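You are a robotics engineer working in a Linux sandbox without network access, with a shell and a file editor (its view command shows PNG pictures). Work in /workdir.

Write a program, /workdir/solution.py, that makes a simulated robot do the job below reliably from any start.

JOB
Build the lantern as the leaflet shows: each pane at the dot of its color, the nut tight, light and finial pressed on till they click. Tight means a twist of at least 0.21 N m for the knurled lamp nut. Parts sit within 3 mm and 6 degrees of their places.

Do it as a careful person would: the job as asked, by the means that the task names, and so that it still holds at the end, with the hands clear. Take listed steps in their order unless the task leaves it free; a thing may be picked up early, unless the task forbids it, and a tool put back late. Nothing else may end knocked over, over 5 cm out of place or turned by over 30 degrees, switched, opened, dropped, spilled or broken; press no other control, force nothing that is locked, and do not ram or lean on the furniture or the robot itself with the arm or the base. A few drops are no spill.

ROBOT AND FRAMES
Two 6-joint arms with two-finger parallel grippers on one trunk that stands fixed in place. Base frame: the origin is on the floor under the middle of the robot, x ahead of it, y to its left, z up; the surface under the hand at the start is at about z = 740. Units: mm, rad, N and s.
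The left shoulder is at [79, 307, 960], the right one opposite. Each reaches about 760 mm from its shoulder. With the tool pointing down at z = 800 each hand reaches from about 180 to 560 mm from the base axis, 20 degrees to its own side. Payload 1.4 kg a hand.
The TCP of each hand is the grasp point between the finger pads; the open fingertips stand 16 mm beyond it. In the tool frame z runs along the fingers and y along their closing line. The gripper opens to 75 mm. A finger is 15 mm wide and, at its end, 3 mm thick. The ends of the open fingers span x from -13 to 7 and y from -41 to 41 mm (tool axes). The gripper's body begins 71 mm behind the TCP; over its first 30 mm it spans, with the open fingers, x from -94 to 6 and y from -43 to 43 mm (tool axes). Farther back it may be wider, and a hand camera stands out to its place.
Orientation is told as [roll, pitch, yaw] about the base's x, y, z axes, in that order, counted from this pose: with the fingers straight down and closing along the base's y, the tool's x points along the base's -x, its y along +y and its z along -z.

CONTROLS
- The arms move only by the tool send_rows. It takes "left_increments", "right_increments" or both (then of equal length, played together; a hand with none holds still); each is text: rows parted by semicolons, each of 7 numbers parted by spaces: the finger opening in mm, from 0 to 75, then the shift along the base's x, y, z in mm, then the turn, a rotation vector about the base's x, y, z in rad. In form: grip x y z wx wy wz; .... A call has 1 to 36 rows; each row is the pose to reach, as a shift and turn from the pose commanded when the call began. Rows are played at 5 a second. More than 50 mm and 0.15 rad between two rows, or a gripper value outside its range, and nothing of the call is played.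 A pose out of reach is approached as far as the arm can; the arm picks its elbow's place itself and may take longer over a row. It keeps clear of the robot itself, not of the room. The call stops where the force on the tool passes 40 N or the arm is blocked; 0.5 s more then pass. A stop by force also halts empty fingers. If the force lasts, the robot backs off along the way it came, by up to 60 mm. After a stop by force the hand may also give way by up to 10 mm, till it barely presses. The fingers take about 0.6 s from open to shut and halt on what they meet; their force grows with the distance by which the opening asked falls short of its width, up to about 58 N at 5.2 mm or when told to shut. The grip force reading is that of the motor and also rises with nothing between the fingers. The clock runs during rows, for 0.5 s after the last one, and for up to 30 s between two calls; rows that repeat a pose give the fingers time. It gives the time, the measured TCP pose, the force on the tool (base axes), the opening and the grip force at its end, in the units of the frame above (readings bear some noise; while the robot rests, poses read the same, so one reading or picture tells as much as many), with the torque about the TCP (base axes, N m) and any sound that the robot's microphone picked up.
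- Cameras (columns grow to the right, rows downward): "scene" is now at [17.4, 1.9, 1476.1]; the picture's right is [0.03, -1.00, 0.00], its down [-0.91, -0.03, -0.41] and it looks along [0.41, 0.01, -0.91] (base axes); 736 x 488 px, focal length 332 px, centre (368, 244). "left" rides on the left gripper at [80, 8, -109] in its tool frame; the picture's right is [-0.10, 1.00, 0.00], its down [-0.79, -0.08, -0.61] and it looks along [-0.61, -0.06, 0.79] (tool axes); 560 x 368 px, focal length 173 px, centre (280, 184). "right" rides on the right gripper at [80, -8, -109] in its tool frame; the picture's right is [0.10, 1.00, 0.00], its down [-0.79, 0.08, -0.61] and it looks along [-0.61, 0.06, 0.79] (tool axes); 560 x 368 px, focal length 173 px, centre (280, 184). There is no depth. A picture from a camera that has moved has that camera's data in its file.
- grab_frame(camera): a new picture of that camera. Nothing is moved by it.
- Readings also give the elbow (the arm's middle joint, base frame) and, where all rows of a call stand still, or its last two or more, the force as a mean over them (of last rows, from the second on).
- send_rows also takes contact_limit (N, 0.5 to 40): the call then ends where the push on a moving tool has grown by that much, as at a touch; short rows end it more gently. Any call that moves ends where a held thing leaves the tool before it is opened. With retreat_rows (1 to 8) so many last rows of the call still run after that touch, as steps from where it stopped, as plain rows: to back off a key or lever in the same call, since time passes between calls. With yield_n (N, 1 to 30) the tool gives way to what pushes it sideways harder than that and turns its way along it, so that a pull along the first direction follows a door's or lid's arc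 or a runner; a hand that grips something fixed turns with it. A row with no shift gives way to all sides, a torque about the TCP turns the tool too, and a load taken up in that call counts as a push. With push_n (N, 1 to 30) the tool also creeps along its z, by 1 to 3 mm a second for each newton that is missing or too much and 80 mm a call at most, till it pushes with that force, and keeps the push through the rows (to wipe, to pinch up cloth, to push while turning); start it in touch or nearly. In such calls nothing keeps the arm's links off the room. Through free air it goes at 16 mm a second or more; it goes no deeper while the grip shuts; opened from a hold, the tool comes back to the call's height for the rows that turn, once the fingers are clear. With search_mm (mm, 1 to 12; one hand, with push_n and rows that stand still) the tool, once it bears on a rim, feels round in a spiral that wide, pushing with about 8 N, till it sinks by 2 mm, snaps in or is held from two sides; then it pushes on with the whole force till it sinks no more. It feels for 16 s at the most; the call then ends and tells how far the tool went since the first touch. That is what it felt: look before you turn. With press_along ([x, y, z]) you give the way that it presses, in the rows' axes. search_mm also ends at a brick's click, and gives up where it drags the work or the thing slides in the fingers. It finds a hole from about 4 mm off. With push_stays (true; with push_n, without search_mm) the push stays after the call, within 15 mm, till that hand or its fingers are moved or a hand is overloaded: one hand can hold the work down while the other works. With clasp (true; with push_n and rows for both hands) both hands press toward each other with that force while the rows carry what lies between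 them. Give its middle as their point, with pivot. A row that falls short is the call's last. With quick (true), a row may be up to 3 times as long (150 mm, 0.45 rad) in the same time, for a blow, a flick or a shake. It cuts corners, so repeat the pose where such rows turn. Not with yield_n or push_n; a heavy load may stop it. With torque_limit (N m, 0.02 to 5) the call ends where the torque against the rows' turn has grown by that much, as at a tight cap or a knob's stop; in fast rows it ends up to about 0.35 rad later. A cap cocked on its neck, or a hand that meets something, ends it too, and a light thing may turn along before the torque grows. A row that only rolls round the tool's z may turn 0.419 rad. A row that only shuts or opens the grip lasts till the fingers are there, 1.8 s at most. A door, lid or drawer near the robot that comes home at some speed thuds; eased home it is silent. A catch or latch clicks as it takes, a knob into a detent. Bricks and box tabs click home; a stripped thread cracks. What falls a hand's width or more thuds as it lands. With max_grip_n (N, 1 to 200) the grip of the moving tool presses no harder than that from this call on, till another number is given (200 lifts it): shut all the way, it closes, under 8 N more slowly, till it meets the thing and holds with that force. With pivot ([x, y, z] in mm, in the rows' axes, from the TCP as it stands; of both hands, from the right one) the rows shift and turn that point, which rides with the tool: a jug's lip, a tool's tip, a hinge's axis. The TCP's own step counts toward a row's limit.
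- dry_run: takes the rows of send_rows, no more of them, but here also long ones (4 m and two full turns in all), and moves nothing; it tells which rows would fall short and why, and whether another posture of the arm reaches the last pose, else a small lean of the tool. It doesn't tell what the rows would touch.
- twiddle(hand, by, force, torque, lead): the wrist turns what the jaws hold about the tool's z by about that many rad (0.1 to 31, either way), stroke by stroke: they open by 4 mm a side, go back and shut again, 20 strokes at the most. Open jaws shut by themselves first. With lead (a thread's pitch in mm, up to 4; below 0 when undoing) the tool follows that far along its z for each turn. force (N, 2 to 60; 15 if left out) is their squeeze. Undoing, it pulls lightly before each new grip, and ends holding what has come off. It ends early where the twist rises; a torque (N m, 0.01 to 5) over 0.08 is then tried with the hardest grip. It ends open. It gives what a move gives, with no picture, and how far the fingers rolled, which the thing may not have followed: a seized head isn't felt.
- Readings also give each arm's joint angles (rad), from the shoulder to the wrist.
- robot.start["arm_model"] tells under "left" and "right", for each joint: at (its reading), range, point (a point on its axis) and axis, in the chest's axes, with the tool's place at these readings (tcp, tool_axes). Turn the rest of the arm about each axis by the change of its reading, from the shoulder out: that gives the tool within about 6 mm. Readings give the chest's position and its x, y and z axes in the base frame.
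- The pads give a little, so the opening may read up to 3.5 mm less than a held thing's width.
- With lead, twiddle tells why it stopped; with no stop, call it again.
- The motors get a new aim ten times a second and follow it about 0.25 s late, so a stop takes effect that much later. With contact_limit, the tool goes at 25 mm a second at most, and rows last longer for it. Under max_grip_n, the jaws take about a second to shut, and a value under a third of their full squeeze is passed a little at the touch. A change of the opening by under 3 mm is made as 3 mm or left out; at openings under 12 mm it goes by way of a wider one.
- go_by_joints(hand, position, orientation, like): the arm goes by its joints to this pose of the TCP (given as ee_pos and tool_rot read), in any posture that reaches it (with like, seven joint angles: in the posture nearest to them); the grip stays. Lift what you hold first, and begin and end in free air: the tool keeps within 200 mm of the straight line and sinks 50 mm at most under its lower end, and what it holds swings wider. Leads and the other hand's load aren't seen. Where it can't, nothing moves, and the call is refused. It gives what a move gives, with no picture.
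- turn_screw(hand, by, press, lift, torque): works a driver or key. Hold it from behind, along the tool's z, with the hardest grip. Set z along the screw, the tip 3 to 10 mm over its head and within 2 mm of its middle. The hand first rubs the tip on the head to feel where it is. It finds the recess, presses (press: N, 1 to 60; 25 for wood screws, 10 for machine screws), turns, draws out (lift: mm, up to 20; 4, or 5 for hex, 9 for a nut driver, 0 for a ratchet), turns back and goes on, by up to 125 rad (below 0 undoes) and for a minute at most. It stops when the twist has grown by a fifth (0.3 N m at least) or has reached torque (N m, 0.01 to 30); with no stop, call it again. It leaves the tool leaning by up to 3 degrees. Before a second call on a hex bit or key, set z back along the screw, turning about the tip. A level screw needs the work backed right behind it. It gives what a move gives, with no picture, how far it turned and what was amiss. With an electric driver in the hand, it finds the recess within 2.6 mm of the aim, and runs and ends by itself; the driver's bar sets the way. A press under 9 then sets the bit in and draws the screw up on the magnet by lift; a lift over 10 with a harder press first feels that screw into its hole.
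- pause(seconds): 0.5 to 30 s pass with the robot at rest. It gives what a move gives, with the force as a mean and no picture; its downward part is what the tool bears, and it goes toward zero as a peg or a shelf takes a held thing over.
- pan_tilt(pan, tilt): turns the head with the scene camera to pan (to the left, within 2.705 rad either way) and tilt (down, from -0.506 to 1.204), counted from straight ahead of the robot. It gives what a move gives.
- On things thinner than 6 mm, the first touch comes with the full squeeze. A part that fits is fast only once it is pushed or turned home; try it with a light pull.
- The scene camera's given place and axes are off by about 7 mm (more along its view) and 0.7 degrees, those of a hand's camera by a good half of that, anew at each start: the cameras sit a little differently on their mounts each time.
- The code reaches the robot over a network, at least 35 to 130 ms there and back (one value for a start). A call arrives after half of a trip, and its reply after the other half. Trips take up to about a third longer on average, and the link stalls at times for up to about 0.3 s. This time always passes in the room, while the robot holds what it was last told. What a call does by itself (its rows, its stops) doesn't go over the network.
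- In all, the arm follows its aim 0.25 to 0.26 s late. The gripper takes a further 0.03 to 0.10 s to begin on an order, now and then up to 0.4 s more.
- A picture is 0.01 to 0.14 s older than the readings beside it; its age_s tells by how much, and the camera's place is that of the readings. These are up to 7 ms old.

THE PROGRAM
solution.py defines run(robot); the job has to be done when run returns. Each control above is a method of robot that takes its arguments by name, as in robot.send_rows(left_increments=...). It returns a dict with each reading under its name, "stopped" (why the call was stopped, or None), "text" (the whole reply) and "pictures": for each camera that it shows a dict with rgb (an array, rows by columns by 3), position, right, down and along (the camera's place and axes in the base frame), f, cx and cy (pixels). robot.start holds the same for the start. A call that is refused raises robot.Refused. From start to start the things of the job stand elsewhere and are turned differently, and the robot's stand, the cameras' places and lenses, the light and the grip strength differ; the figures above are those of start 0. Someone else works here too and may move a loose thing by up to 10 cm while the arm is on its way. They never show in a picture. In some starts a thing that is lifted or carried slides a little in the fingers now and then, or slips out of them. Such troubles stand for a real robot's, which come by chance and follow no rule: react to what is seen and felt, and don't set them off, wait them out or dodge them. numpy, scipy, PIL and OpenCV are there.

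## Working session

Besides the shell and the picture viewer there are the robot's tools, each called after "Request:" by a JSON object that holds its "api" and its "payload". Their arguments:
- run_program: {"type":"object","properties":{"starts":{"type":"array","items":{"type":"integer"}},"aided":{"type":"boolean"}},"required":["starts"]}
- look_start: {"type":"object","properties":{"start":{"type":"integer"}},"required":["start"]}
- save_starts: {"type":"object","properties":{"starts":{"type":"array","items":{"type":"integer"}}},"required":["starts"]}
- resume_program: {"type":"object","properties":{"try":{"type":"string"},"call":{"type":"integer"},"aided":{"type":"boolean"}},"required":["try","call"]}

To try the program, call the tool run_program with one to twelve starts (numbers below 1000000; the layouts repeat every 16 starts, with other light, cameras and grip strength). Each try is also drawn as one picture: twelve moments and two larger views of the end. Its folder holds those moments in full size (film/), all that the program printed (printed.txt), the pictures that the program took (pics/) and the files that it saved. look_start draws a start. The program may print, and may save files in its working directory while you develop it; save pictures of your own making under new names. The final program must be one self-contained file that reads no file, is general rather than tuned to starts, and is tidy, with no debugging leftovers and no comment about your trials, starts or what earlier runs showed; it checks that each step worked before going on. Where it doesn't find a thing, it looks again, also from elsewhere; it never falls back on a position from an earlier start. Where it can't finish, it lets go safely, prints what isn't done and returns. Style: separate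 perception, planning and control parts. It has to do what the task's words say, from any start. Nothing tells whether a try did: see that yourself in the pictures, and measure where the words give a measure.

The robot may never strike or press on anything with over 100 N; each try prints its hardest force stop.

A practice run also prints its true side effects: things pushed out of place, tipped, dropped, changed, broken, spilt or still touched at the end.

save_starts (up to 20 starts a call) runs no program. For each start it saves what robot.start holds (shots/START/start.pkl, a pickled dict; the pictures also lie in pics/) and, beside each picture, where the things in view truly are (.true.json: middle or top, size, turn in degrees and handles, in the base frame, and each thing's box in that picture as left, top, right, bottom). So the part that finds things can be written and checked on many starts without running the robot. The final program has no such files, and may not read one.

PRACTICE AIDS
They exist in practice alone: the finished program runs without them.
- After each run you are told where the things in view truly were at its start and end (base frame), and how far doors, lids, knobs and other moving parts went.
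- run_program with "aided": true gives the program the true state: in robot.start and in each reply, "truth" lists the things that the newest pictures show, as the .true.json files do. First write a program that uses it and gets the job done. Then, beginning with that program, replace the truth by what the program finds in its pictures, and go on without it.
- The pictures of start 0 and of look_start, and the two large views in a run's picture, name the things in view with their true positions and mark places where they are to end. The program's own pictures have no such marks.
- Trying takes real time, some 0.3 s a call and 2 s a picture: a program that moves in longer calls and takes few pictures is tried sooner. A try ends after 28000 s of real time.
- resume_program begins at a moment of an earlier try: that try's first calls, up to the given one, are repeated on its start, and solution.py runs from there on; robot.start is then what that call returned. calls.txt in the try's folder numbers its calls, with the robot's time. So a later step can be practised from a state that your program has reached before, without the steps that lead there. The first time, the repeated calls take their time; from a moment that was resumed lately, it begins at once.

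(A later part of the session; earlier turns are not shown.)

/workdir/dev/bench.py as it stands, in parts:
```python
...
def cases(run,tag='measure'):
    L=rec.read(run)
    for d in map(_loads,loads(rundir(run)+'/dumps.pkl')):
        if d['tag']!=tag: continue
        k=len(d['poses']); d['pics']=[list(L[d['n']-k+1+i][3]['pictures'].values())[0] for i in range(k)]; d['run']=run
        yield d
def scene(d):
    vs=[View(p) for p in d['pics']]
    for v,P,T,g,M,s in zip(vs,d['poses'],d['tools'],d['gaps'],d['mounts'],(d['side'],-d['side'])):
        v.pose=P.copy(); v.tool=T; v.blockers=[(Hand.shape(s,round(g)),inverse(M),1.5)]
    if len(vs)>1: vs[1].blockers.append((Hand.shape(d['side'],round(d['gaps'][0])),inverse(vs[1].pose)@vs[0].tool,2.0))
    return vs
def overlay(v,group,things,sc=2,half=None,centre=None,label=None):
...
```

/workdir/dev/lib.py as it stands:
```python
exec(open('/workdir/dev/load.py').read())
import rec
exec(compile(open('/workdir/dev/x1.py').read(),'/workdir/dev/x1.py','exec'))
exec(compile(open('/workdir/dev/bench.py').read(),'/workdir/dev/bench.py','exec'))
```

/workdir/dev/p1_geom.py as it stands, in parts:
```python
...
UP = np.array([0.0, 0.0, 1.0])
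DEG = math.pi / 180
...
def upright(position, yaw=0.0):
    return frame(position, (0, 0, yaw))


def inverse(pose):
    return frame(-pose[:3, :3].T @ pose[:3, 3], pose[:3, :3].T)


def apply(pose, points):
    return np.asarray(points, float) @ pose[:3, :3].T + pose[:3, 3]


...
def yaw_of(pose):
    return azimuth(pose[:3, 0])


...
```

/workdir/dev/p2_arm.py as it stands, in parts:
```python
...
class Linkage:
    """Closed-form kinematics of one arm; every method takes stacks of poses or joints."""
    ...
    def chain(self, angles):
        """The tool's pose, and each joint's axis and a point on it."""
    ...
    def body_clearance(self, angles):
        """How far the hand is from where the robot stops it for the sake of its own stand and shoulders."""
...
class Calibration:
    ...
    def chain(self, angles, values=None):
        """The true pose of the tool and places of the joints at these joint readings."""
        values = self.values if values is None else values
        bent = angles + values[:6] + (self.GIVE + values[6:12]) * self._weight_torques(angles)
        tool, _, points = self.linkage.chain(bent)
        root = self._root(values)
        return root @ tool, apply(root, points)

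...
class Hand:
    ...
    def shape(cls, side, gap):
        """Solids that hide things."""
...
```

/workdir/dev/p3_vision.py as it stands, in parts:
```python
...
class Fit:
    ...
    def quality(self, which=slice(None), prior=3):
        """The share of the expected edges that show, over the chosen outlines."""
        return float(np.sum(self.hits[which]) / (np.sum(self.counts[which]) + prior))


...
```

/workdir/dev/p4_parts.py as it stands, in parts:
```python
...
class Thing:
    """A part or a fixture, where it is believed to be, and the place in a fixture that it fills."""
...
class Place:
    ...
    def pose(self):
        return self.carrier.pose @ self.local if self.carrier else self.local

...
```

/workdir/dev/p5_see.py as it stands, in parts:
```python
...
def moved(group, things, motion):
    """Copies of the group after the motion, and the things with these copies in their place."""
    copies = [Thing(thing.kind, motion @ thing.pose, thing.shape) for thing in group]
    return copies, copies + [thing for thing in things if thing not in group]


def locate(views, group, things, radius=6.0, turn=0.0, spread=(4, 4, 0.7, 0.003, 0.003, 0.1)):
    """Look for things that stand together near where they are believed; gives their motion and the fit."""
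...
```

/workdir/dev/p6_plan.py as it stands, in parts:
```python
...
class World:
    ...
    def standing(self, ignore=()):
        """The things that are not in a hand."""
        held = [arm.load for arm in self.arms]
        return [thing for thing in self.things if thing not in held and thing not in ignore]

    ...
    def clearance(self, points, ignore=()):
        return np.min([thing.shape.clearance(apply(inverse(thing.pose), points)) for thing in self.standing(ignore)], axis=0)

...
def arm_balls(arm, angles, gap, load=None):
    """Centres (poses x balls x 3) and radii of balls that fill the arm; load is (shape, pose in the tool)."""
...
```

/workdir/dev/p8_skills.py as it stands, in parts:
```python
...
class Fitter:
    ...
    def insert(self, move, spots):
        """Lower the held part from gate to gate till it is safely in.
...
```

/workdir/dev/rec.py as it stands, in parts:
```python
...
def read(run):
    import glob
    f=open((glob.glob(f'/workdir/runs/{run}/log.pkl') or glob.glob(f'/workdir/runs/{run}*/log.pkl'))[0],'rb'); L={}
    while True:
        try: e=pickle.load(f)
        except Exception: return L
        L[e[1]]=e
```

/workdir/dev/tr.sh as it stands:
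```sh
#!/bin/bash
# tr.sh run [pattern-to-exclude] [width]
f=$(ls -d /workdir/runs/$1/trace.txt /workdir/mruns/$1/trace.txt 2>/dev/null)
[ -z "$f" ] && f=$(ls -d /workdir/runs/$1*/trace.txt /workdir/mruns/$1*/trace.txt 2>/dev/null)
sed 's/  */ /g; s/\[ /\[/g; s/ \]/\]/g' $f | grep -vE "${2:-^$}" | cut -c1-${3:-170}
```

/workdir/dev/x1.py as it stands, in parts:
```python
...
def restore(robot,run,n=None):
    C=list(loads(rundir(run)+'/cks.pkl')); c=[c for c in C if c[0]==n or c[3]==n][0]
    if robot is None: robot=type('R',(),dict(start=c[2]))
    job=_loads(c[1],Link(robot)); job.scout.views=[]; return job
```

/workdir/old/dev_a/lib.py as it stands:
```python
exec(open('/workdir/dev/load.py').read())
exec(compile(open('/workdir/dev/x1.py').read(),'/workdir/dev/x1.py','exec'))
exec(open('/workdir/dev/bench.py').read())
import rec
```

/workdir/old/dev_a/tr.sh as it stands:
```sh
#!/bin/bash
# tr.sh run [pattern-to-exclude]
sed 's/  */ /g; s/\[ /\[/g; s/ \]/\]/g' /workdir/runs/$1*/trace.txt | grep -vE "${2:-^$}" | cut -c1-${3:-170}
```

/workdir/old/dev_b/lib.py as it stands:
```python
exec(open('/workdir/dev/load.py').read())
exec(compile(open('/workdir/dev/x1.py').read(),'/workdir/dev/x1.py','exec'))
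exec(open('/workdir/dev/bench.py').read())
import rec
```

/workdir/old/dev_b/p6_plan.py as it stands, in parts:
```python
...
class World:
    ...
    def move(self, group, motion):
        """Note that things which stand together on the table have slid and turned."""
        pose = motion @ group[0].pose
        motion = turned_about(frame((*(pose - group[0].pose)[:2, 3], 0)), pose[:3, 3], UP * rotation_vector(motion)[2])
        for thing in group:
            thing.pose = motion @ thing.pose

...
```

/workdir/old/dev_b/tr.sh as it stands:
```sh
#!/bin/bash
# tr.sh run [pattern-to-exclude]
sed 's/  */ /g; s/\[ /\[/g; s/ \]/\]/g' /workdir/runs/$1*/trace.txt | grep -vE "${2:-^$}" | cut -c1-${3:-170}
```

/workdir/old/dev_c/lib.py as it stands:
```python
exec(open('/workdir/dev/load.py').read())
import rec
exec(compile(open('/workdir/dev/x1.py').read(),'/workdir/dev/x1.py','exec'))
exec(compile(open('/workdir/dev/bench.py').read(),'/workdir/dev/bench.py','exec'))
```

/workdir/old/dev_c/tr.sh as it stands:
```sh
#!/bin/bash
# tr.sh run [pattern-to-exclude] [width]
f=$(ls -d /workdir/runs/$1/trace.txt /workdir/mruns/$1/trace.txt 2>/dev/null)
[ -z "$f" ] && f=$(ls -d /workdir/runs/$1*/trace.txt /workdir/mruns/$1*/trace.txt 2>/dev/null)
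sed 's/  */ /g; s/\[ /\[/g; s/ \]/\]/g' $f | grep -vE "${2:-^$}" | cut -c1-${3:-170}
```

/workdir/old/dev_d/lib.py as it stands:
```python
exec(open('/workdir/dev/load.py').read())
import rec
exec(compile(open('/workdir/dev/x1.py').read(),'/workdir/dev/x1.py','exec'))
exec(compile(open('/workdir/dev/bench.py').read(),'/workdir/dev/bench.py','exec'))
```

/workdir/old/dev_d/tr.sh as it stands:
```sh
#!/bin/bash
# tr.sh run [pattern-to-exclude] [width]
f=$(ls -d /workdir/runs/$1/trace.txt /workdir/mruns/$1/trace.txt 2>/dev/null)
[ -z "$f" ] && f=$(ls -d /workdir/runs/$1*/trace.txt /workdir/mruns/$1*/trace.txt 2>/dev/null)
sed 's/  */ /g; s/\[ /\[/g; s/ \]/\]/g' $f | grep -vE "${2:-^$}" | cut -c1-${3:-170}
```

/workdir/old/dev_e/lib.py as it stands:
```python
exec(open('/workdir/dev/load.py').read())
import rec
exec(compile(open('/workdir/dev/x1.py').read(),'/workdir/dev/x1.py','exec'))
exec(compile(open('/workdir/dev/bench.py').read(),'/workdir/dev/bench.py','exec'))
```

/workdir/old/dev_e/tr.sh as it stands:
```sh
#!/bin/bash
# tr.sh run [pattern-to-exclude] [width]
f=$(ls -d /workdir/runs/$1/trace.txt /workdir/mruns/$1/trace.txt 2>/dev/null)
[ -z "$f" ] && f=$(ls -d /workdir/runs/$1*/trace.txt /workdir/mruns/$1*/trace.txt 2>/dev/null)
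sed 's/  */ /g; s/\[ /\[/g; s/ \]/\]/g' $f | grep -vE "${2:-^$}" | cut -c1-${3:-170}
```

```bash
cd /workdir; cat > tmp/a1.py <<'E'
import sys; sys.path.insert(0,'/workdir/dev')
from lib import *
for run in ['031_start20','031_start16','031_start19','031_start23']:
  ims=[]
  k=0
  for d in cases(run,'aim'):
    if d['thing'].kind!='post': continue
    k+=1
    if k>2: break
    v=scene(d)[0]; things=d['things']
    # identity is lost in pickles? thing in things
    th=d['thing']; rack=th.carrier
    grp=[rack]+[t for t in things if t.carrier is rack]
    out=[]
    for turn in (0,60):
        g2=[Thing(t.kind,t.pose@upright((0,0,0),turn*DEG*(t.kind=='post'))) for t in grp]
        rest=[t for t in things if t not in grp]
        m,f=locate([v],g2,g2+rest,d['radius'],0.05,(3,3,2,0.004,0.004,0.08))
        g3,all3=moved(g2,g2+rest,m)
        out.append(round(f.quality(),2))
        if run=='031_start20': ims.append(overlay(v,g3[1:],all3,3,(110,80),th.middle+UP*20,label=turn))
    print(run,d['n'],out, yaw_of(rack.pose)/DEG)
  if ims: cv2.imwrite('tmp/o.png',np.vstack([np.hstack(ims[:2]),np.hstack(ims[2:])]))
E
python tmp/a1.py
```

```text
031_start20 90 [0.43, 0.69] 54.91025196400456
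031_start20 92 [0.42, 0.68] 54.920273231010356
031_start16 104 [0.63, 0.36] -75.36835827139683
031_start16 106 [0.62, 0.35] -75.43388542276661
031_start19 95 [0.57, 0.35] -77.40480456382012
031_start19 97 [0.57, 0.34] -77.49222364745366
031_start23 97 [0.6, 0.36] -82.39875730042317
031_start23 99 [0.58, 0.34] -82.82879649243975
```

View /workdir/tmp/o.png

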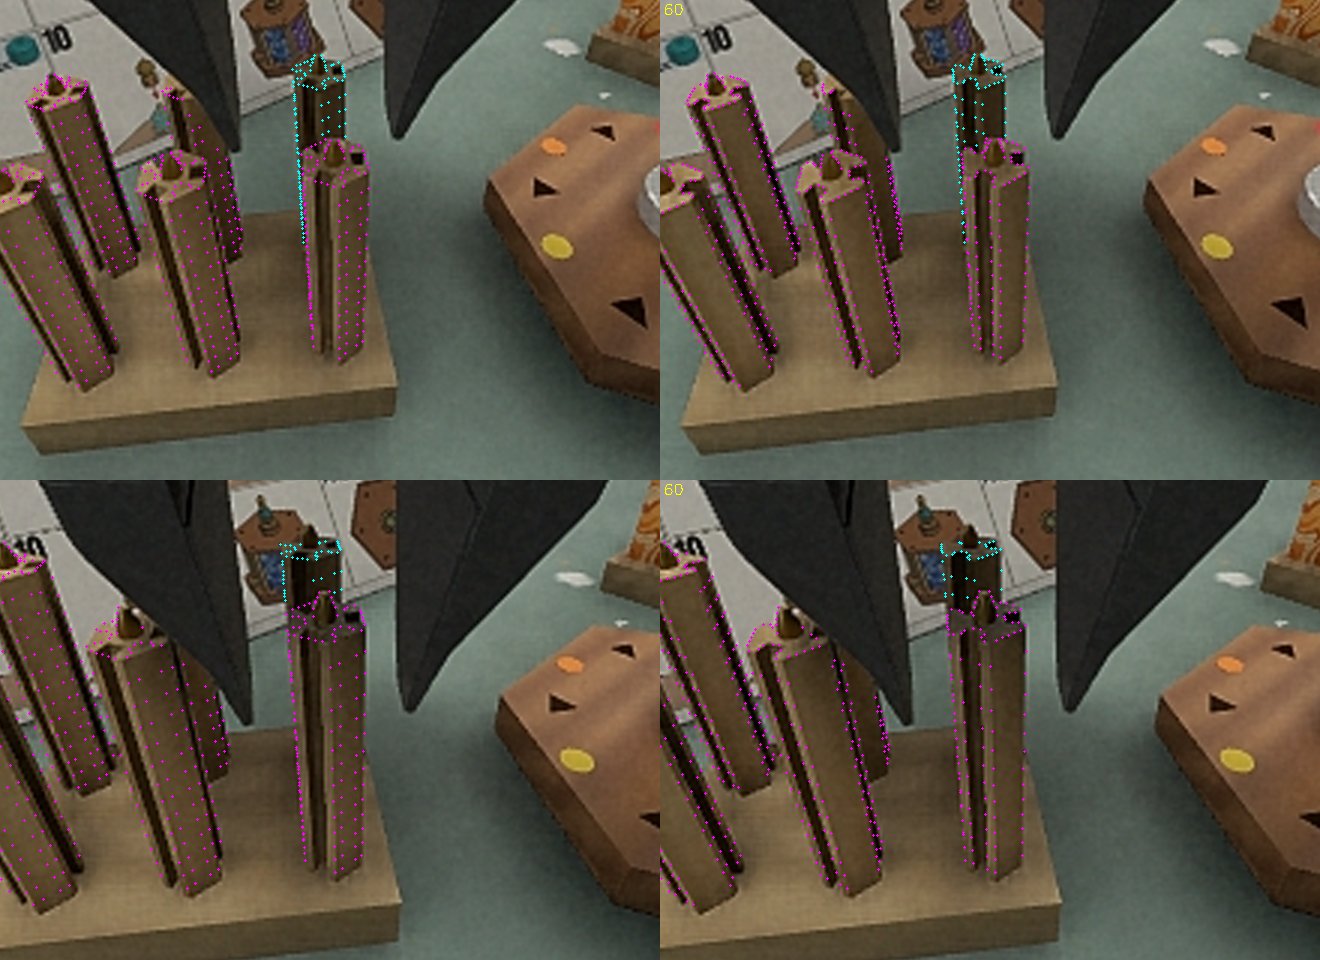

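```bash
cd /workdir; dev/tr.sh 031_start26 '^\[[0-9]+\] (cal|fit|settle)' 260 | sed -n '/MOVE carry tube/,/MOVE carry post/p' | head -70; cat runs/031_start26/printed.txt | tail -20
```

```text
[80] MOVE carry tube right 3.7 tilt 20.0 from [201. -133.59 740.] to [367.05 -89.43 780.] clock 131.3
[80] go [('left', 2, 22), ('right', 2, 21)]
[82] aim tube 0.76 [127] [-0.04 -1.16 -0.72 0. -0. 0.]
[83] stopped: stopped in row 4 (right hand): the arm was blocked; the commanded pose is now the measured one
[83] TROUBLE an arm was held up: stopped in row 4 (right hand): the arm was blocked; the commanded pose is now the measured one
[83] checkpoint
[84] checkpoint
[84] MOVE carry tube right 3.7 tilt 20.0 from [200.96 -134.74 740.] to [367.05 -89.43 780.] clock 141.1
[84] go [('right', 1, 8)]
[86] aim tube 0.7 [127] [-0.06 0.12 -0.96 0. -0. -0.]
[87] stopped: stopped in row 3 (right hand): the arm was blocked (forearm on something outside); the commanded pose is now the measured one
[87] TROUBLE an arm was held up: stopped in row 3 (right hand): the arm was blocked (forearm on something outside); the commanded pose is now the measured one
[87] checkpoint
[88] checkpoint
[88] MOVE carry tube right 3.7 tilt 20.0 from [200.9 -134.62 740.] to [367.05 -89.43 780.] clock 147.8
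[88] go [('right', 1, 8)]
[90] aim tube 0.72 [127] [-0.1 0.5 -0.08 -0. -0. -0.02]
[91] stopped: stopped in row 3 (right hand): the arm was blocked (forearm on something outside); the commanded pose is now the measured one
[91] TROUBLE an arm was held up: stopped in row 3 (right hand): the arm was blocked (forearm on something outside); the commanded pose is now the measured one
[91] checkpoint
[92] checkpoint
[92] MOVE carry tube right 3.7 tilt 20.0 from [200.8 -134.12 740.] to [367.05 -89.43 780.] clock 154.5
[92] go [('right', 1, 8)]
[94] aim tube 0.75 [127] [-0.34 -0.07 -0.26 0. -0. 0.]
[95] stopped: stopped in row 3 (right hand): the arm was blocked (forearm on something outside); the commanded pose is now the measured one
[95] TROUBLE an arm was held up: stopped in row 3 (right hand): the arm was blocked (forearm on something outside); the commanded pose is now the measured one
[95] checkpoint
[95] Traceback (most recent call last):
 File "solution.py", line 2650, in run
 try: job.build()
 ~~~~~~~~~^^
 File "solution.py", line 2456, in build
 self.persist(lambda: self.fill(places))
 ~~~~~~~~~~~~^^^^^^^^^^^^^^^^^^^^^^^^^^^
 File "solution.py", line 2472, in persist
 raise Trouble("too many troubles at one step")
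lib.Trouble: too many troubles at one step

[96] checkpoint
[96] MOVE carry post right 1.23 tilt 45.0 from [478.85 78.43 763.3] to [425.8 -123.68 764.] clock 161.3
done: light
trouble: an arm was held up: stopped in row 4 (right hand): the arm was blocked; the commanded pose is now the measured one
trouble: an arm was held up: stopped in row 3 (right hand): the arm was blocked (forearm on something outside); the commanded pose is now the measured one
trouble: an arm was held up: stopped in row 3 (right hand): the arm was blocked (forearm on something outside); the commanded pose is now the measured one
trouble: an arm was held up: stopped in row 3 (right hand): the arm was blocked (forearm on something outside); the commanded pose is now the measured one
done: post
done: pane
trouble: the roof has shifted in the hand
done: roof
done: cap
done: nut
done: bead
done: finial
not done: tube
```

View /workdir/runs/031_start26/film.png

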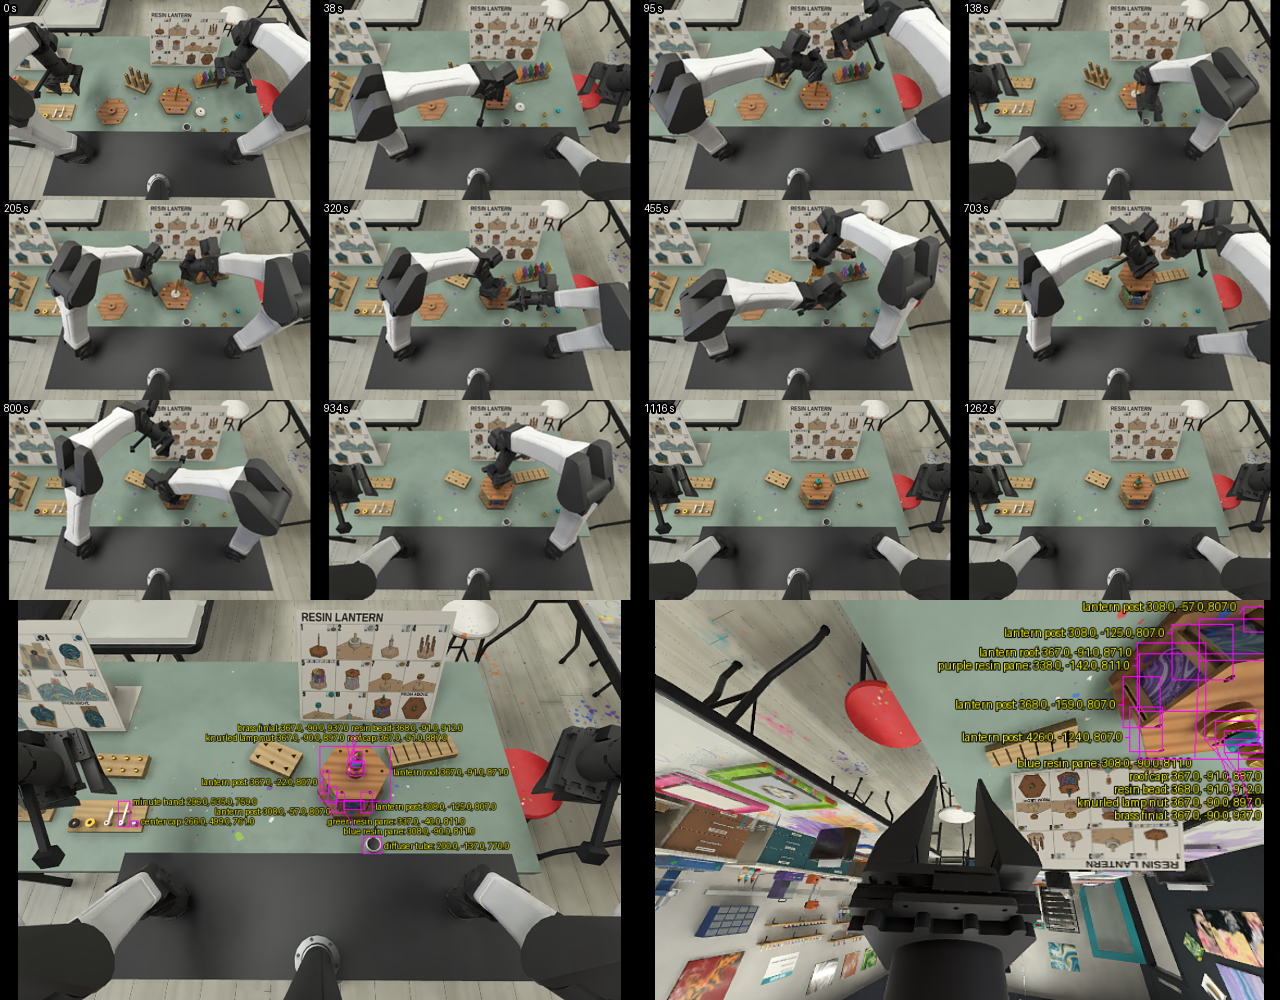

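```bash
cd /workdir; cat > tmp/a2.py <<'E'
import sys; sys.path.insert(0,'/workdir/dev')
from lib import *
L=rec.read('031_start26')
for n in (81,83,87,91): 
    print(L[n][0], {k:(v if len(str(v))<400 else str(v)[:400]) for k,v in L[n][2].items()}); print(L[n][3]['text']); print()
job=restore(None,'031_start26','trouble')
a=job.world.arms[1]
print(a.angles, a.pose, a.model.linkage.body_clearance(a.angles))
T,ax,pts=a.model.linkage.chain(a.angles)
print(pts, apply(T,Linkage.GUARD[:,:3]))
print(job.move.tool)
c,r=arm_balls(a,a.angles,a.gap)
for t in job.world.standing():
    g=t.shape.clearance(apply(inverse(t.pose),c[0]))-r
    if g.min()<60: print(t.kind,g.min(),c[0][g.argmin()],r[g.argmin()])
E
python tmp/a2.py; ls runs/031_start26/film
```

```text
send_rows {'left_increments': '64.8000 -0.7482 8.9224 7.4298 0.0014 -0.0010 0.0000;64.8000 -4.2557 31.5315 24.4472 0.0044 -0.0035 0.0001;64.8000 -9.9958 54.2830 39.1383 0.0065 -0.0059 0.0004;64.8000 -14.4420 67.8562 46.7925 0.0073 -0.0073 0.0006;64.8000 -16.5035 73.4725 49.7194 0.0076 -0.0079 0.0007;64.8000 -5.2843 86.0613 53.5102 0.0199 0.0006 0.0473;64.8000 19.6116 119.9485 63.3069 0.0500 0.0236 0.1642;64.8000 39.5820 156.811', 'right_increments': '60.0000 -7.4933 4.4775 -8.5967 0.0056 0.0461 -0.0152;60.0000 -27.3164 14.8135 -28.9062 0.0129 0.1609 -0.0563;60.0000 -48.4977 23.8361 -47.4804 0.0105 0.2742 -0.1018;60.0000 -70.7537 31.4454 -64.2590 -0.0018 0.3849 -0.1517;60.0000 -93.7914 37.5710 -79.2117 -0.0241 0.4920 -0.2061;60.0000 -117.3168 42.1729 -92.3374 -0.0563 0.5941 -0.2649;60.0000 -141.0427 45.2403 -103.6638 -0.0983 0.6900 -0.3281;60.0'}
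clock: 138.1
left_ee_pos: [225.9, 412.0, 1040.8]
left_tool_rot: [0.005, -0.524, 0.347]
left_wrist_force: [-0.5, -1.9, -4.1]
left_ft_torque: [0.04, -0.09, -0.1]
left_finger_gap: 64.8
left_grip_force: 0.0
left_joint angles: [-0.658, -0.543, 0.0, 2.007, 1.173, 1.422, -0.272]
left_elbow: [-32.0, 228.9, 1185.9]
right_ee_pos: [200.0, -135.0, 843.6]
right_tool_rot: [0.03, 0.352, 0.037]
right_wrist_force: [-1.9, 1.3, 4.7]
right_ft_torque: [-0.03, 0.08, -0.07]
right_finger_gap: 60.0
right_grip_force: 0.1
right_joint angles: [0.6, 0.347, 0.0, 2.115, 0.965, 1.36, 0.539]
right_elbow: [151.1, -238.0, 1208.1]
left joints allow a turn about the tool's z of: [1.92, -2.618]
right joints allow a turn about the tool's z of: [1.571, -1.571]
chest position: [-0.1, 0.0, 960.1]
chest axes: [[1.0, 0.0, 0.0001], [0.0, 1.0, 0.0], [-0.0001, 0.0, 1.0]]
head pan, tilt: [0.0, 1.148]

send_rows {'right_increments': '60.0000 -0.5800 1.4467 -14.5718 0.0013 -0.0005 -0.0017;60.0000 -0.7024 3.1988 -29.1253 0.0027 -0.0011 -0.0033;60.0000 -0.7024 3.1988 -29.1253 0.0027 -0.0011 -0.0033;60.0000 -0.7024 3.1988 -29.1253 0.0027 -0.0011 -0.0033;60.0000 -0.2655 0.9632 -32.8889 -0.0015 -0.0029 0.0005;60.0000 0.0756 -1.0170 -36.1583 -0.0051 -0.0043 0.0038;60.0000 0.2958 -2.4447 -38.4796 -0.0077 -0.0054 0.0062;60.0000 0.2958 '}
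clock: 139.3
left_ee_pos: [225.1, 411.6, 1040.7]
left_tool_rot: [0.004, -0.519, 0.349]
left_wrist_force: [0.1, 0.0, -1.1]
left_ft_torque: [-0.01, 0.0, -0.02]
left_finger_gap: 64.8
left_grip_force: 0.1
left_joint angles: [-0.658, -0.541, 0.0, 2.005, 1.178, 1.422, -0.271]
left_elbow: [-32.0, 228.9, 1185.9]
right_ee_pos: [212.9, -125.5, 829.6]
right_tool_rot: [0.068, 0.29, 0.052]
right_wrist_force: [-0.9, 0.4, 4.8]
right_ft_torque: [0.23, -0.35, 0.0]
right_finger_gap: 60.0
right_grip_force: 0.1
right_joint angles: [0.606, 0.367, 0.0, 2.122, 0.866, 1.361, 0.539]
right_elbow: [154.0, -234.9, 1206.9]
right joints allow a turn about the tool's z of: [1.571, -1.745]
the right forearm leant on something, up to 38 N
chest position: [-0.1, 0.0, 960.1]
chest axes: [[1.0, 0.0, 0.0002], [0.0, 1.0, 0.0], [-0.0002, 0.0, 1.0]]
head pan, tilt: [0.0, 1.148]
hardest press of base, trunk or arm so far: 36 N
stops so far: 1
stopped in row 4 (right hand): the arm was blocked; the commanded pose is now the measured one

send_rows {'right_increments': '60.0000 0.0316 2.4998 -16.3566 0.0047 -0.0026 -0.0008;60.0000 0.5249 5.3145 -32.6578 0.0094 -0.0051 -0.0016;60.0000 0.5249 5.3145 -32.6578 0.0094 -0.0051 -0.0016;60.0000 0.5249 5.3145 -32.6578 0.0094 -0.0051 -0.0016;60.0000 0.9575 3.0772 -36.4235 0.0052 -0.0069 0.0022;60.0000 1.2948 1.0956 -39.6945 0.0016 -0.0083 0.0056;60.0000 1.5123 -0.3332 -42.0171 -0.0010 -0.0093 0.0079;60.0000 1.5123 -0.3332 '}
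clock: 146.0
left_ee_pos: [225.2, 411.3, 1040.7]
left_tool_rot: [0.004, -0.519, 0.349]
left_wrist_force: [-0.7, -0.4, 0.4]
left_ft_torque: [-0.01, -0.01, -0.02]
left_finger_gap: 64.8
left_grip_force: 0.0
left_joint angles: [-0.656, -0.541, 0.0, 2.005, 1.178, 1.422, -0.271]
left_elbow: [-32.0, 228.9, 1185.9]
right_ee_pos: [203.0, -132.8, 839.2]
right_tool_rot: [0.04, 0.332, 0.038]
right_wrist_force: [-3.0, -1.6, 3.9]
right_ft_torque: [0.08, -0.11, 0.01]
right_finger_gap: 60.0
right_grip_force: 0.0
right_joint angles: [0.604, 0.347, 0.0, 2.124, 0.932, 1.361, 0.543]
right_elbow: [150.9, -238.0, 1208.0]
right joints allow a turn about the tool's z of: [1.047, -0.873]
the right forearm leant on something, up to 44 N
chest position: [0.0, 0.0, 960.1]
chest axes: [[1.0, 0.0001, 0.0001], [-0.0001, 1.0, 0.0], [-0.0001, 0.0, 1.0]]
head pan, tilt: [0.0, 1.148]
hardest press of base, trunk or arm so far: 43 N
stops so far: 2
stopped in row 3 (right hand): the arm was blocked (forearm on something outside); the commanded pose is now the measured one

send_rows {'right_increments': '60.0000 0.2306 2.6143 -15.3041 0.0063 -0.0023 -0.0100;60.0000 0.9161 5.5204 -30.5450 0.0126 -0.0045 -0.0198;60.0000 0.9161 5.5204 -30.5450 0.0126 -0.0045 -0.0198;60.0000 0.9161 5.5204 -30.5450 0.0126 -0.0045 -0.0198;60.0000 1.3517 3.2980 -34.3184 0.0085 -0.0063 -0.0161;60.0000 1.6916 1.3296 -37.5964 0.0048 -0.0078 -0.0127;60.0000 1.9109 -0.0898 -39.9240 0.0022 -0.0089 -0.0103;60.0000 1.9109 -0.089'}
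clock: 152.7
left_ee_pos: [225.5, 410.9, 1040.5]
left_tool_rot: [0.003, -0.518, 0.347]
left_wrist_force: [-0.7, 0.5, -0.1]
left_ft_torque: [0.02, -0.02, -0.03]
left_finger_gap: 64.8
left_grip_force: 0.0
left_joint angles: [-0.654, -0.541, 0.0, 2.005, 1.178, 1.424, -0.269]
left_elbow: [-32.0, 228.9, 1185.9]
right_ee_pos: [199.3, -135.9, 842.6]
right_tool_rot: [0.025, 0.351, 0.026]
right_wrist_force: [-6.0, -3.1, 6.9]
right_ft_torque: [-0.02, 0.08, -0.03]
right_finger_gap: 60.0
right_grip_force: 0.1
right_joint angles: [0.6, 0.342, 0.0, 2.126, 0.958, 1.363, 0.548]
right_elbow: [150.1, -239.0, 1209.0]
right joints allow a turn about the tool's z of: [1.047, -0.873]
the right forearm leant on something, up to 45 N
chest position: [-0.3, -0.1, 960.1]
chest axes: [[1.0, 0.0, 0.0003], [0.0, 1.0, 0.0001], [-0.0003, -0.0001, 1.0]]
head pan, tilt: [0.0, 1.148]
hardest press of base, trunk or arm so far: 45 N
stops so far: 3
stopped in row 3 (right hand): the arm was blocked (forearm on something outside); the commanded pose is now the measured one

[0.605 0.366 2.123 0.866 0.209 0.54 ] [[  -0.957   -0.005   -0.291  216.518]
 [  -0.018    0.999    0.042 -123.148]
 [   0.29     0.046   -0.956  832.13 ]
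 [   0.       0.       0.       1.   ]] [34.564]
[[  60.    -300.     960.1  ]
 [  76.455 -288.632  960.1  ]
 [ 154.234 -234.902 1206.594]
 [ 315.897 -123.224 1048.423]
 [ 303.002 -132.132  976.101]
 [ 303.002 -132.132  976.101]] [[ 210.16  -164.652  813.611]
 [ 301.936 -170.768  860.894]
 [ 238.778 -174.055  879.767]
 [ 325.129 -165.472  883.478]
 [ 160.05  -136.552  972.543]
 [ 302.886 -132.111  975.719]
 [ 207.564  -84.864  818.82 ]
 [ 298.951  -79.012  866.884]
 [ 235.792  -82.299  885.757]
 [ 322.533  -85.684  888.687]
 [ 160.05  -136.552  972.543]
 [ 302.886 -132.111  975.719]]
[[  -0.94    -0.004   -0.342  204.421]
 [  -0.004    1.      -0.001 -133.574]
 [   0.342    0.      -0.94   799.397]
 [   0.       0.       0.       1.   ]]
stand 51.38576864244795 [207.145 -91.4   821.219] 1.7593750000000001
base 24.43337349700205 [ 306.967 -129.426  978.433] 45.0
tube 13.328594736869809 [ 218.23  -153.653  815.088] 1.7593750000000001
00_0s.png
01_38s.png
02_95s.png
03_138s.png
04_205s.png
05_320s.png
06_455s.png
07_703s.png
08_800s.png
09_934s.png
10_1116s.png
11_1262s.png
```

```bash
cd /workdir; python - <<'E'
import cv2
a=cv2.imread('runs/031_start26/film/03_138s.png'); print(a.shape)
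cv2.imwrite('tmp/o.png',cv2.resize(a[80:340,320:620],None,fx=4,fy=4,interpolation=cv2.INTER_CUBIC))
E
grep -l "leant" runs/0[23]*/trace.txt | head; python - <<'E'
import sys; sys.path.insert(0,'/workdir/dev')
from lib import *
for d in sorted(glob.glob('/workdir/runs/03*')):
    try: L=rec.read(os.path.basename(d))
    except Exception as e: print(d,e); continue
    for n,(name,_,kw,r) in L.items():
        if isinstance(r,dict) and 'leant' in r.get('text',''): print(os.path.basename(d),n,[l for l in r['text'].split('\n') if 'leant' in l],r.get('stopped'))
E
```

```text
(400, 640, 3)
031_start26 83 ['the right forearm leant on something, up to 38 N'] stopped in row 4 (right hand): the arm was blocked; the commanded pose is now the measured one
031_start26 84 ['the right forearm leant on something, up to 10 N'] None
031_start26 87 ['the right forearm leant on something, up to 44 N'] stopped in row 3 (right hand): the arm was blocked (forearm on something outside); the commanded pose is now the measured one
031_start26 88 ['the right forearm leant on something, up to 5 N'] None
031_start26 91 ['the right forearm leant on something, up to 45 N'] stopped in row 3 (right hand): the arm was blocked (forearm on something outside); the commanded pose is now the measured one
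031_start26 92 ['the right forearm leant on something, up to 13 N'] None
031_start26 95 ['the right forearm leant on something, up to 44 N'] stopped in row 3 (right hand): the arm was blocked (forearm on something outside); the commanded pose is now the measured one
031_start26 96 ['the right forearm leant on something, up to 10 N'] None
```

View /workdir/tmp/o.png

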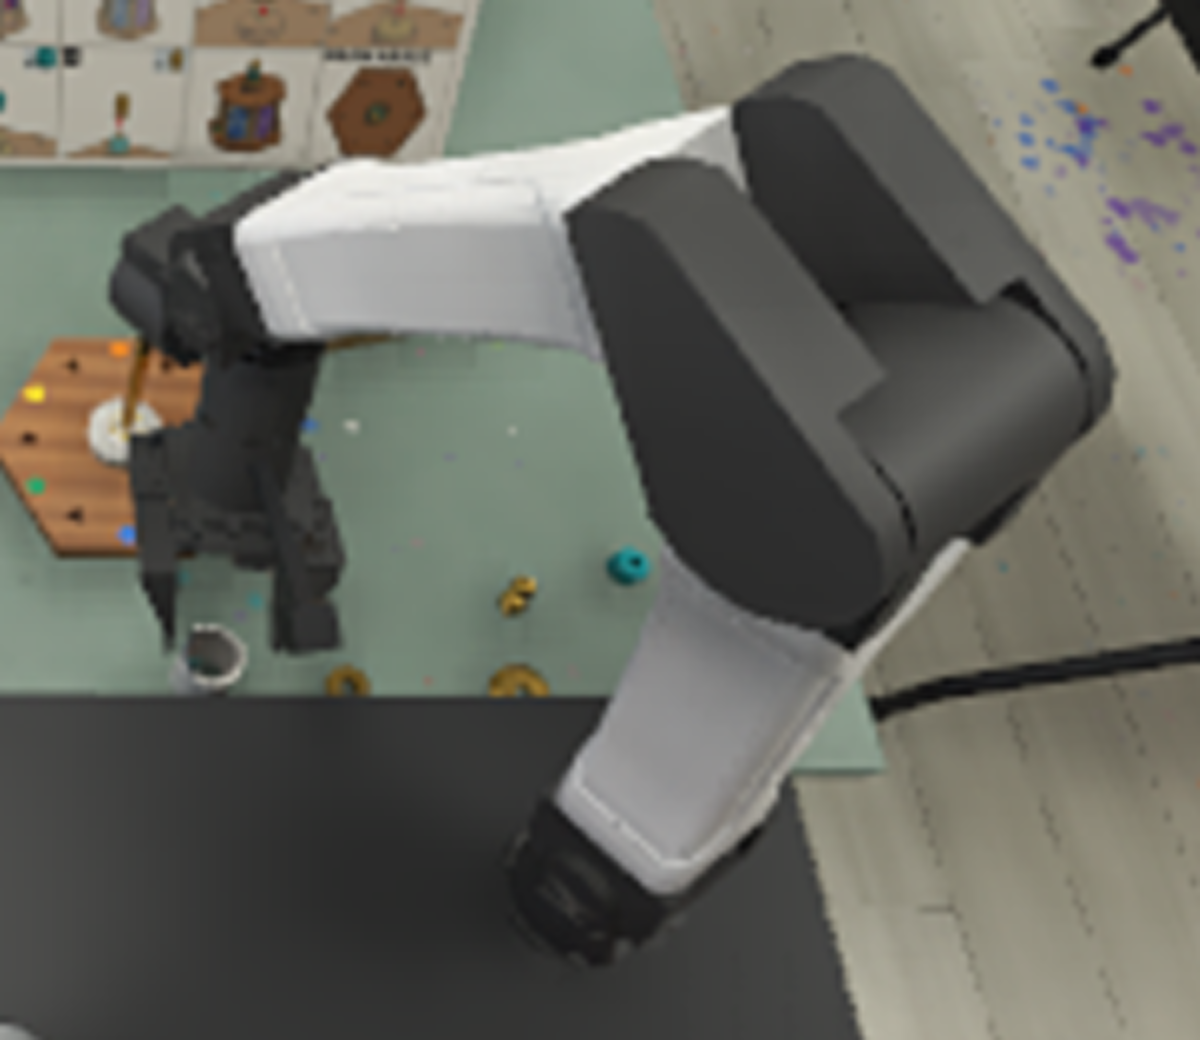

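```bash
cd /workdir; for s in 16 21; do echo "== $s"; dev/tr.sh 031_start$s '^\[[0-9]+\] (cal|fit|checkpoint)' 230 | sed -n '/MOVE carry cap/,/MOVE carry nut/p' | cut -c1-200| head -64; done
```

```text
== 16
[426] MOVE carry cap right 0.82 tilt 20.0 from [232.29 -102.35 740.] to [358.15 8.8 882.] clock 755.6
[426] go [('right', 3, 24)]
[428] aim cap 0.86 [112] [-0.1 2.47 -0.66 -0. -0. 0.]
[430] aim cap 0.82 [104] [0.08 0.19 0.32 -0. -0. -0.]
[432] shut [0.74 -2.08 1.48] F [-0.6 0.2 12.8] T [-0.01 0.18 0.08] gap 38.0/58 
[433] go [('left', 2, 10), ('right', 2, 23)]
[434] stopped: stopped in row 4 (right hand): the held thing left the tool; the commanded pose is now the measured one
[434] TROUBLE the cap has left the right hand
[436] go [('right', 2, 18)]
[438] search cap [0.72] [243. -81.94 740.]
[438] MOVE carry cap right 1.05 tilt 30.0 from [243. -81.94 740.] to [358.15 8.8 882.] clock 781.1
[438] go [('right', 2, 21)]
[440] aim cap 0.86 [105] [-0.02 3.6 -0.46 -0. -0. -0.]
[442] aim cap 0.75 [102] [-0.94 -0.5 -1.2 -0. 0. 0.]
[443] stopped: stopped in row 3 (right hand): the force on the tool passed its limit at 43 N (the readings are from after the stop); the commanded pose is now the measured one
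[443] TROUBLE an arm was held up: stopped in row 3 (right hand): the force on the tool passed its limit at 43 N (the readings are from after the stop); the commanded pose is now the measured one
[444] MOVE carry cap right 1.08 tilt 35.0 from [242.04 -78.84 740.] to [358.15 8.8 882.] clock 792.7
[444] go [('right', 1, 8)]
[446] aim cap 0.84 [104] [1.61 -0.02 -0.41 -0. -0. 0.]
[448] aim cap 0.69 [100] [0.5 0.79 0.55 0. -0. -0.]
[450] shut [1.84 -0.05 0.88] F [-4.5 -4. 13.2] T [-0.01 -0.03 0.01] gap 38.3/58 stops so far: 1, the hardest at 43 N
[451] go [('left', 1, 6), ('right', 3, 23)]
[454] measure 0.42 0.39 slid [5.41 6.02 0.02] dG [1.44 0.64 -1.25 -0. 0.01 0.] drift [-1.72 -1.03 -1.53]
[454] align 50 [-10.74 -9.12 13.96] [-0.96 1.55 -1.19]
[455] settle [0.61 -0.18 -1.42]
[457] measure 0.62 0.55 slid [4.03 5.24 0.01] dG [0.64 -0.03 -1.2 -0. -0. 0.] drift [-1.8 -0.38 0.13]
[457] align 50 [-4.05 -5.56 0.97] [0.6 -0.51 -0.89]
[458] settle [-1.72 -0.82 -0.78]
[459] settle [0.82 0.13 0.35]
[461] measure 0.63 0.56 slid [0.57 0.71 0.] dG [0.1 0.02 -0.05 -0. 0. 0.] drift [-1.43 0.37 -0.14]
[461] align 50 [0.54 0.09 0.03] [0.17 0.17 0.29]
[462] sank [0.58 0.26 24.77] F [-0.5 0.1 2.3] T [-0.02 0.14 -0.03] gap 38.0/58 stops so far: 1, the hardest at 43 N
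[464] measure 0.56 0.53 slid [-0.02 0.14 0.] dG [0.14 -0.06 0.01 -0. 0. 0.] drift [-0.91 0.42 0.11]
[464] at [1.13 -0.08 24.93]
[464] align 21 [1.13 -0.08 0.43] [0.05 0.3 0.24]
[465] settle [-0.13 0.49 -0.28]
[467] measure 0.54 0.47 slid [0.3 0.41 0.] dG [0.3 -0.11 -0.42 0. 0. -0.] drift [-0.88 0.77 -0.05]
[467] align 21 [-0.66 0. -0.27] [-0.27 0.18 -0.08]
[468] sank [-0.88 0.18 0.27] F [-0.1 0.1 8.4] T [0.03 0.21 0.03] gap 38.0/58 stops so far: 1, the hardest at 43 N
[468] at [-0.88 0.18 0.27]
[472] seat cap 2 0.66 [0.04 -0.1 0.28 -0. 0. 0.]
[472] MOVE carry nut right 1.23 tilt 20.0 from [233.73 -182.12 740.] to [368.45 21.33 897.5] clock 827.9
== 21
[542] MOVE carry cap right 0.81 tilt 20.0 from [285.49 -348.27 740.] to [414.56 20.25 882.] clock 925.0
[542] go [('right', 2, 27)]
[544] aim cap 0.77 [110] [-1.31 -4.37 -1.52 0. 0. -0.]
[546] aim cap 0.75 [104] [1.25 0.91 0.37 0. 0. -0.]
[548] shut [0.36 1.09 0.42] F [-2.6 3.1 21.2] T [0. -0.02 -0.11] gap 38.6/54 
[549] go [('left', 2, 9), ('right', 2, 24)]
[550] stopped: stopped in row 7 (right hand): the held thing left the tool; the commanded pose is now the measured one
[550] heard: thud
[550] TROUBLE the cap has left the right hand
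[552] go [('right', 2, 16)]
[554] search cap [0.52] [382.81 -291.27 740.]
[554] MOVE carry cap right 0.71 tilt 20.0 from [382.81 -291.27 740.] to [414.56 20.25 882.] clock 949.7
[554] go [('right', 2, 17)]
[556] aim cap 0.67 [115] [-1.21 -2.74 -0.28 -0. -0. 0.]
[558] aim cap 0.69 [106] [1.95 0.24 -1.36 -0. 0. 0.]
[560] shut [-0.66 0.31 1.46] F [-2.7 1.1 9.4] T [0. 0. -0.11] gap 38.6/54 
[561] go [('left', 1, 2), ('right', 2, 20)]
[564] measure 0.65 0.59 slid [1.06 -1.18 -0.01] dG [1.54 -0.39 -1.81 0. 0.01 -0.] drift [-0.85 -0.31 -0.81]
[564] align 50 [-4.44 -2.05 12.99] [-0.99 1.29 0.62]
[565] settle [-1.75 0.18 -0.68]
[566] settle [-0.48 -0.96 -0.08]
[568] measure 0.63 0.61 slid [-0.06 -0.12 -0.] dG [0.17 0.06 0.02 -0. 0.01 0.] drift [-0.48 -0.54 -1.09]
[568] align 50 [-0.16 -1.1 -0.43] [-0.24 0.47 -0.07]
[569] sank [0.4 1.33 27.45] F [-5. -5.4 -2.1] T [0.01 0.03 0.] gap 38.6/54 
[571] measure 0.6 0.57 slid [-0.01 1.23 0.] dG [-0.03 -0.12 -0.07 -0. 0. 0.] drift [-0.7 -1.58 -1.26]
[571] at [0.28 -0.99 27.36]
[571] align 21 [0.28 -0.99 2.86] [-0.04 0.66 -0.07]
[572] settle [1.2 -1.37 2.77]
[573] settle [-0.73 0.71 -2.94]
[574] settle [-0.89 -0.89 -2.04]
[575] settle [0.4 1.38 -0.44]
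[576] settle [0.68 -1.58 0.57]
[577] settle [-0.24 0.94 0.66]
[579] measure 0.65 0.57 slid [-0.49 -0.48 0.] dG [0.03 0.08 0.02 -0. 0. 0.] drift [-0.62 -0.33 -0.11]
[579] align 21 [0.34 2.79 1.8] [0.08 0.22 0.24]
[580] settle [-1.28 0.03 -2.51]
[581] settle [-0.11 -0.37 1.6]
[582] settle [0.01 -0.25 1.5]
[584] measure 0.61 0.54 slid [0.17 -0.27 -0.] dG [0.04 0.02 0.12 -0. 0. 0.] drift [-0.67 -0.33 -0.13]
[584] align 21 [-0.21 0.03 1.36] [-0.08 0.23 -0.12]
[585] sank [0.79 0.41 0.11] F [3.4 3.8 8.8] T [-0.04 0.25 -0.04] gap 38.6/54 
[585] at [0.79 0.41 0.11]
[589] seat cap 2 0.71 [0.46 -0.06 0.26 -0. 0. 0.]
[589] MOVE carry nut right 1.2 tilt 20.0 from [260.51 2.48 740.] to [415.23 19.42 897.5] clock 1001.1
```

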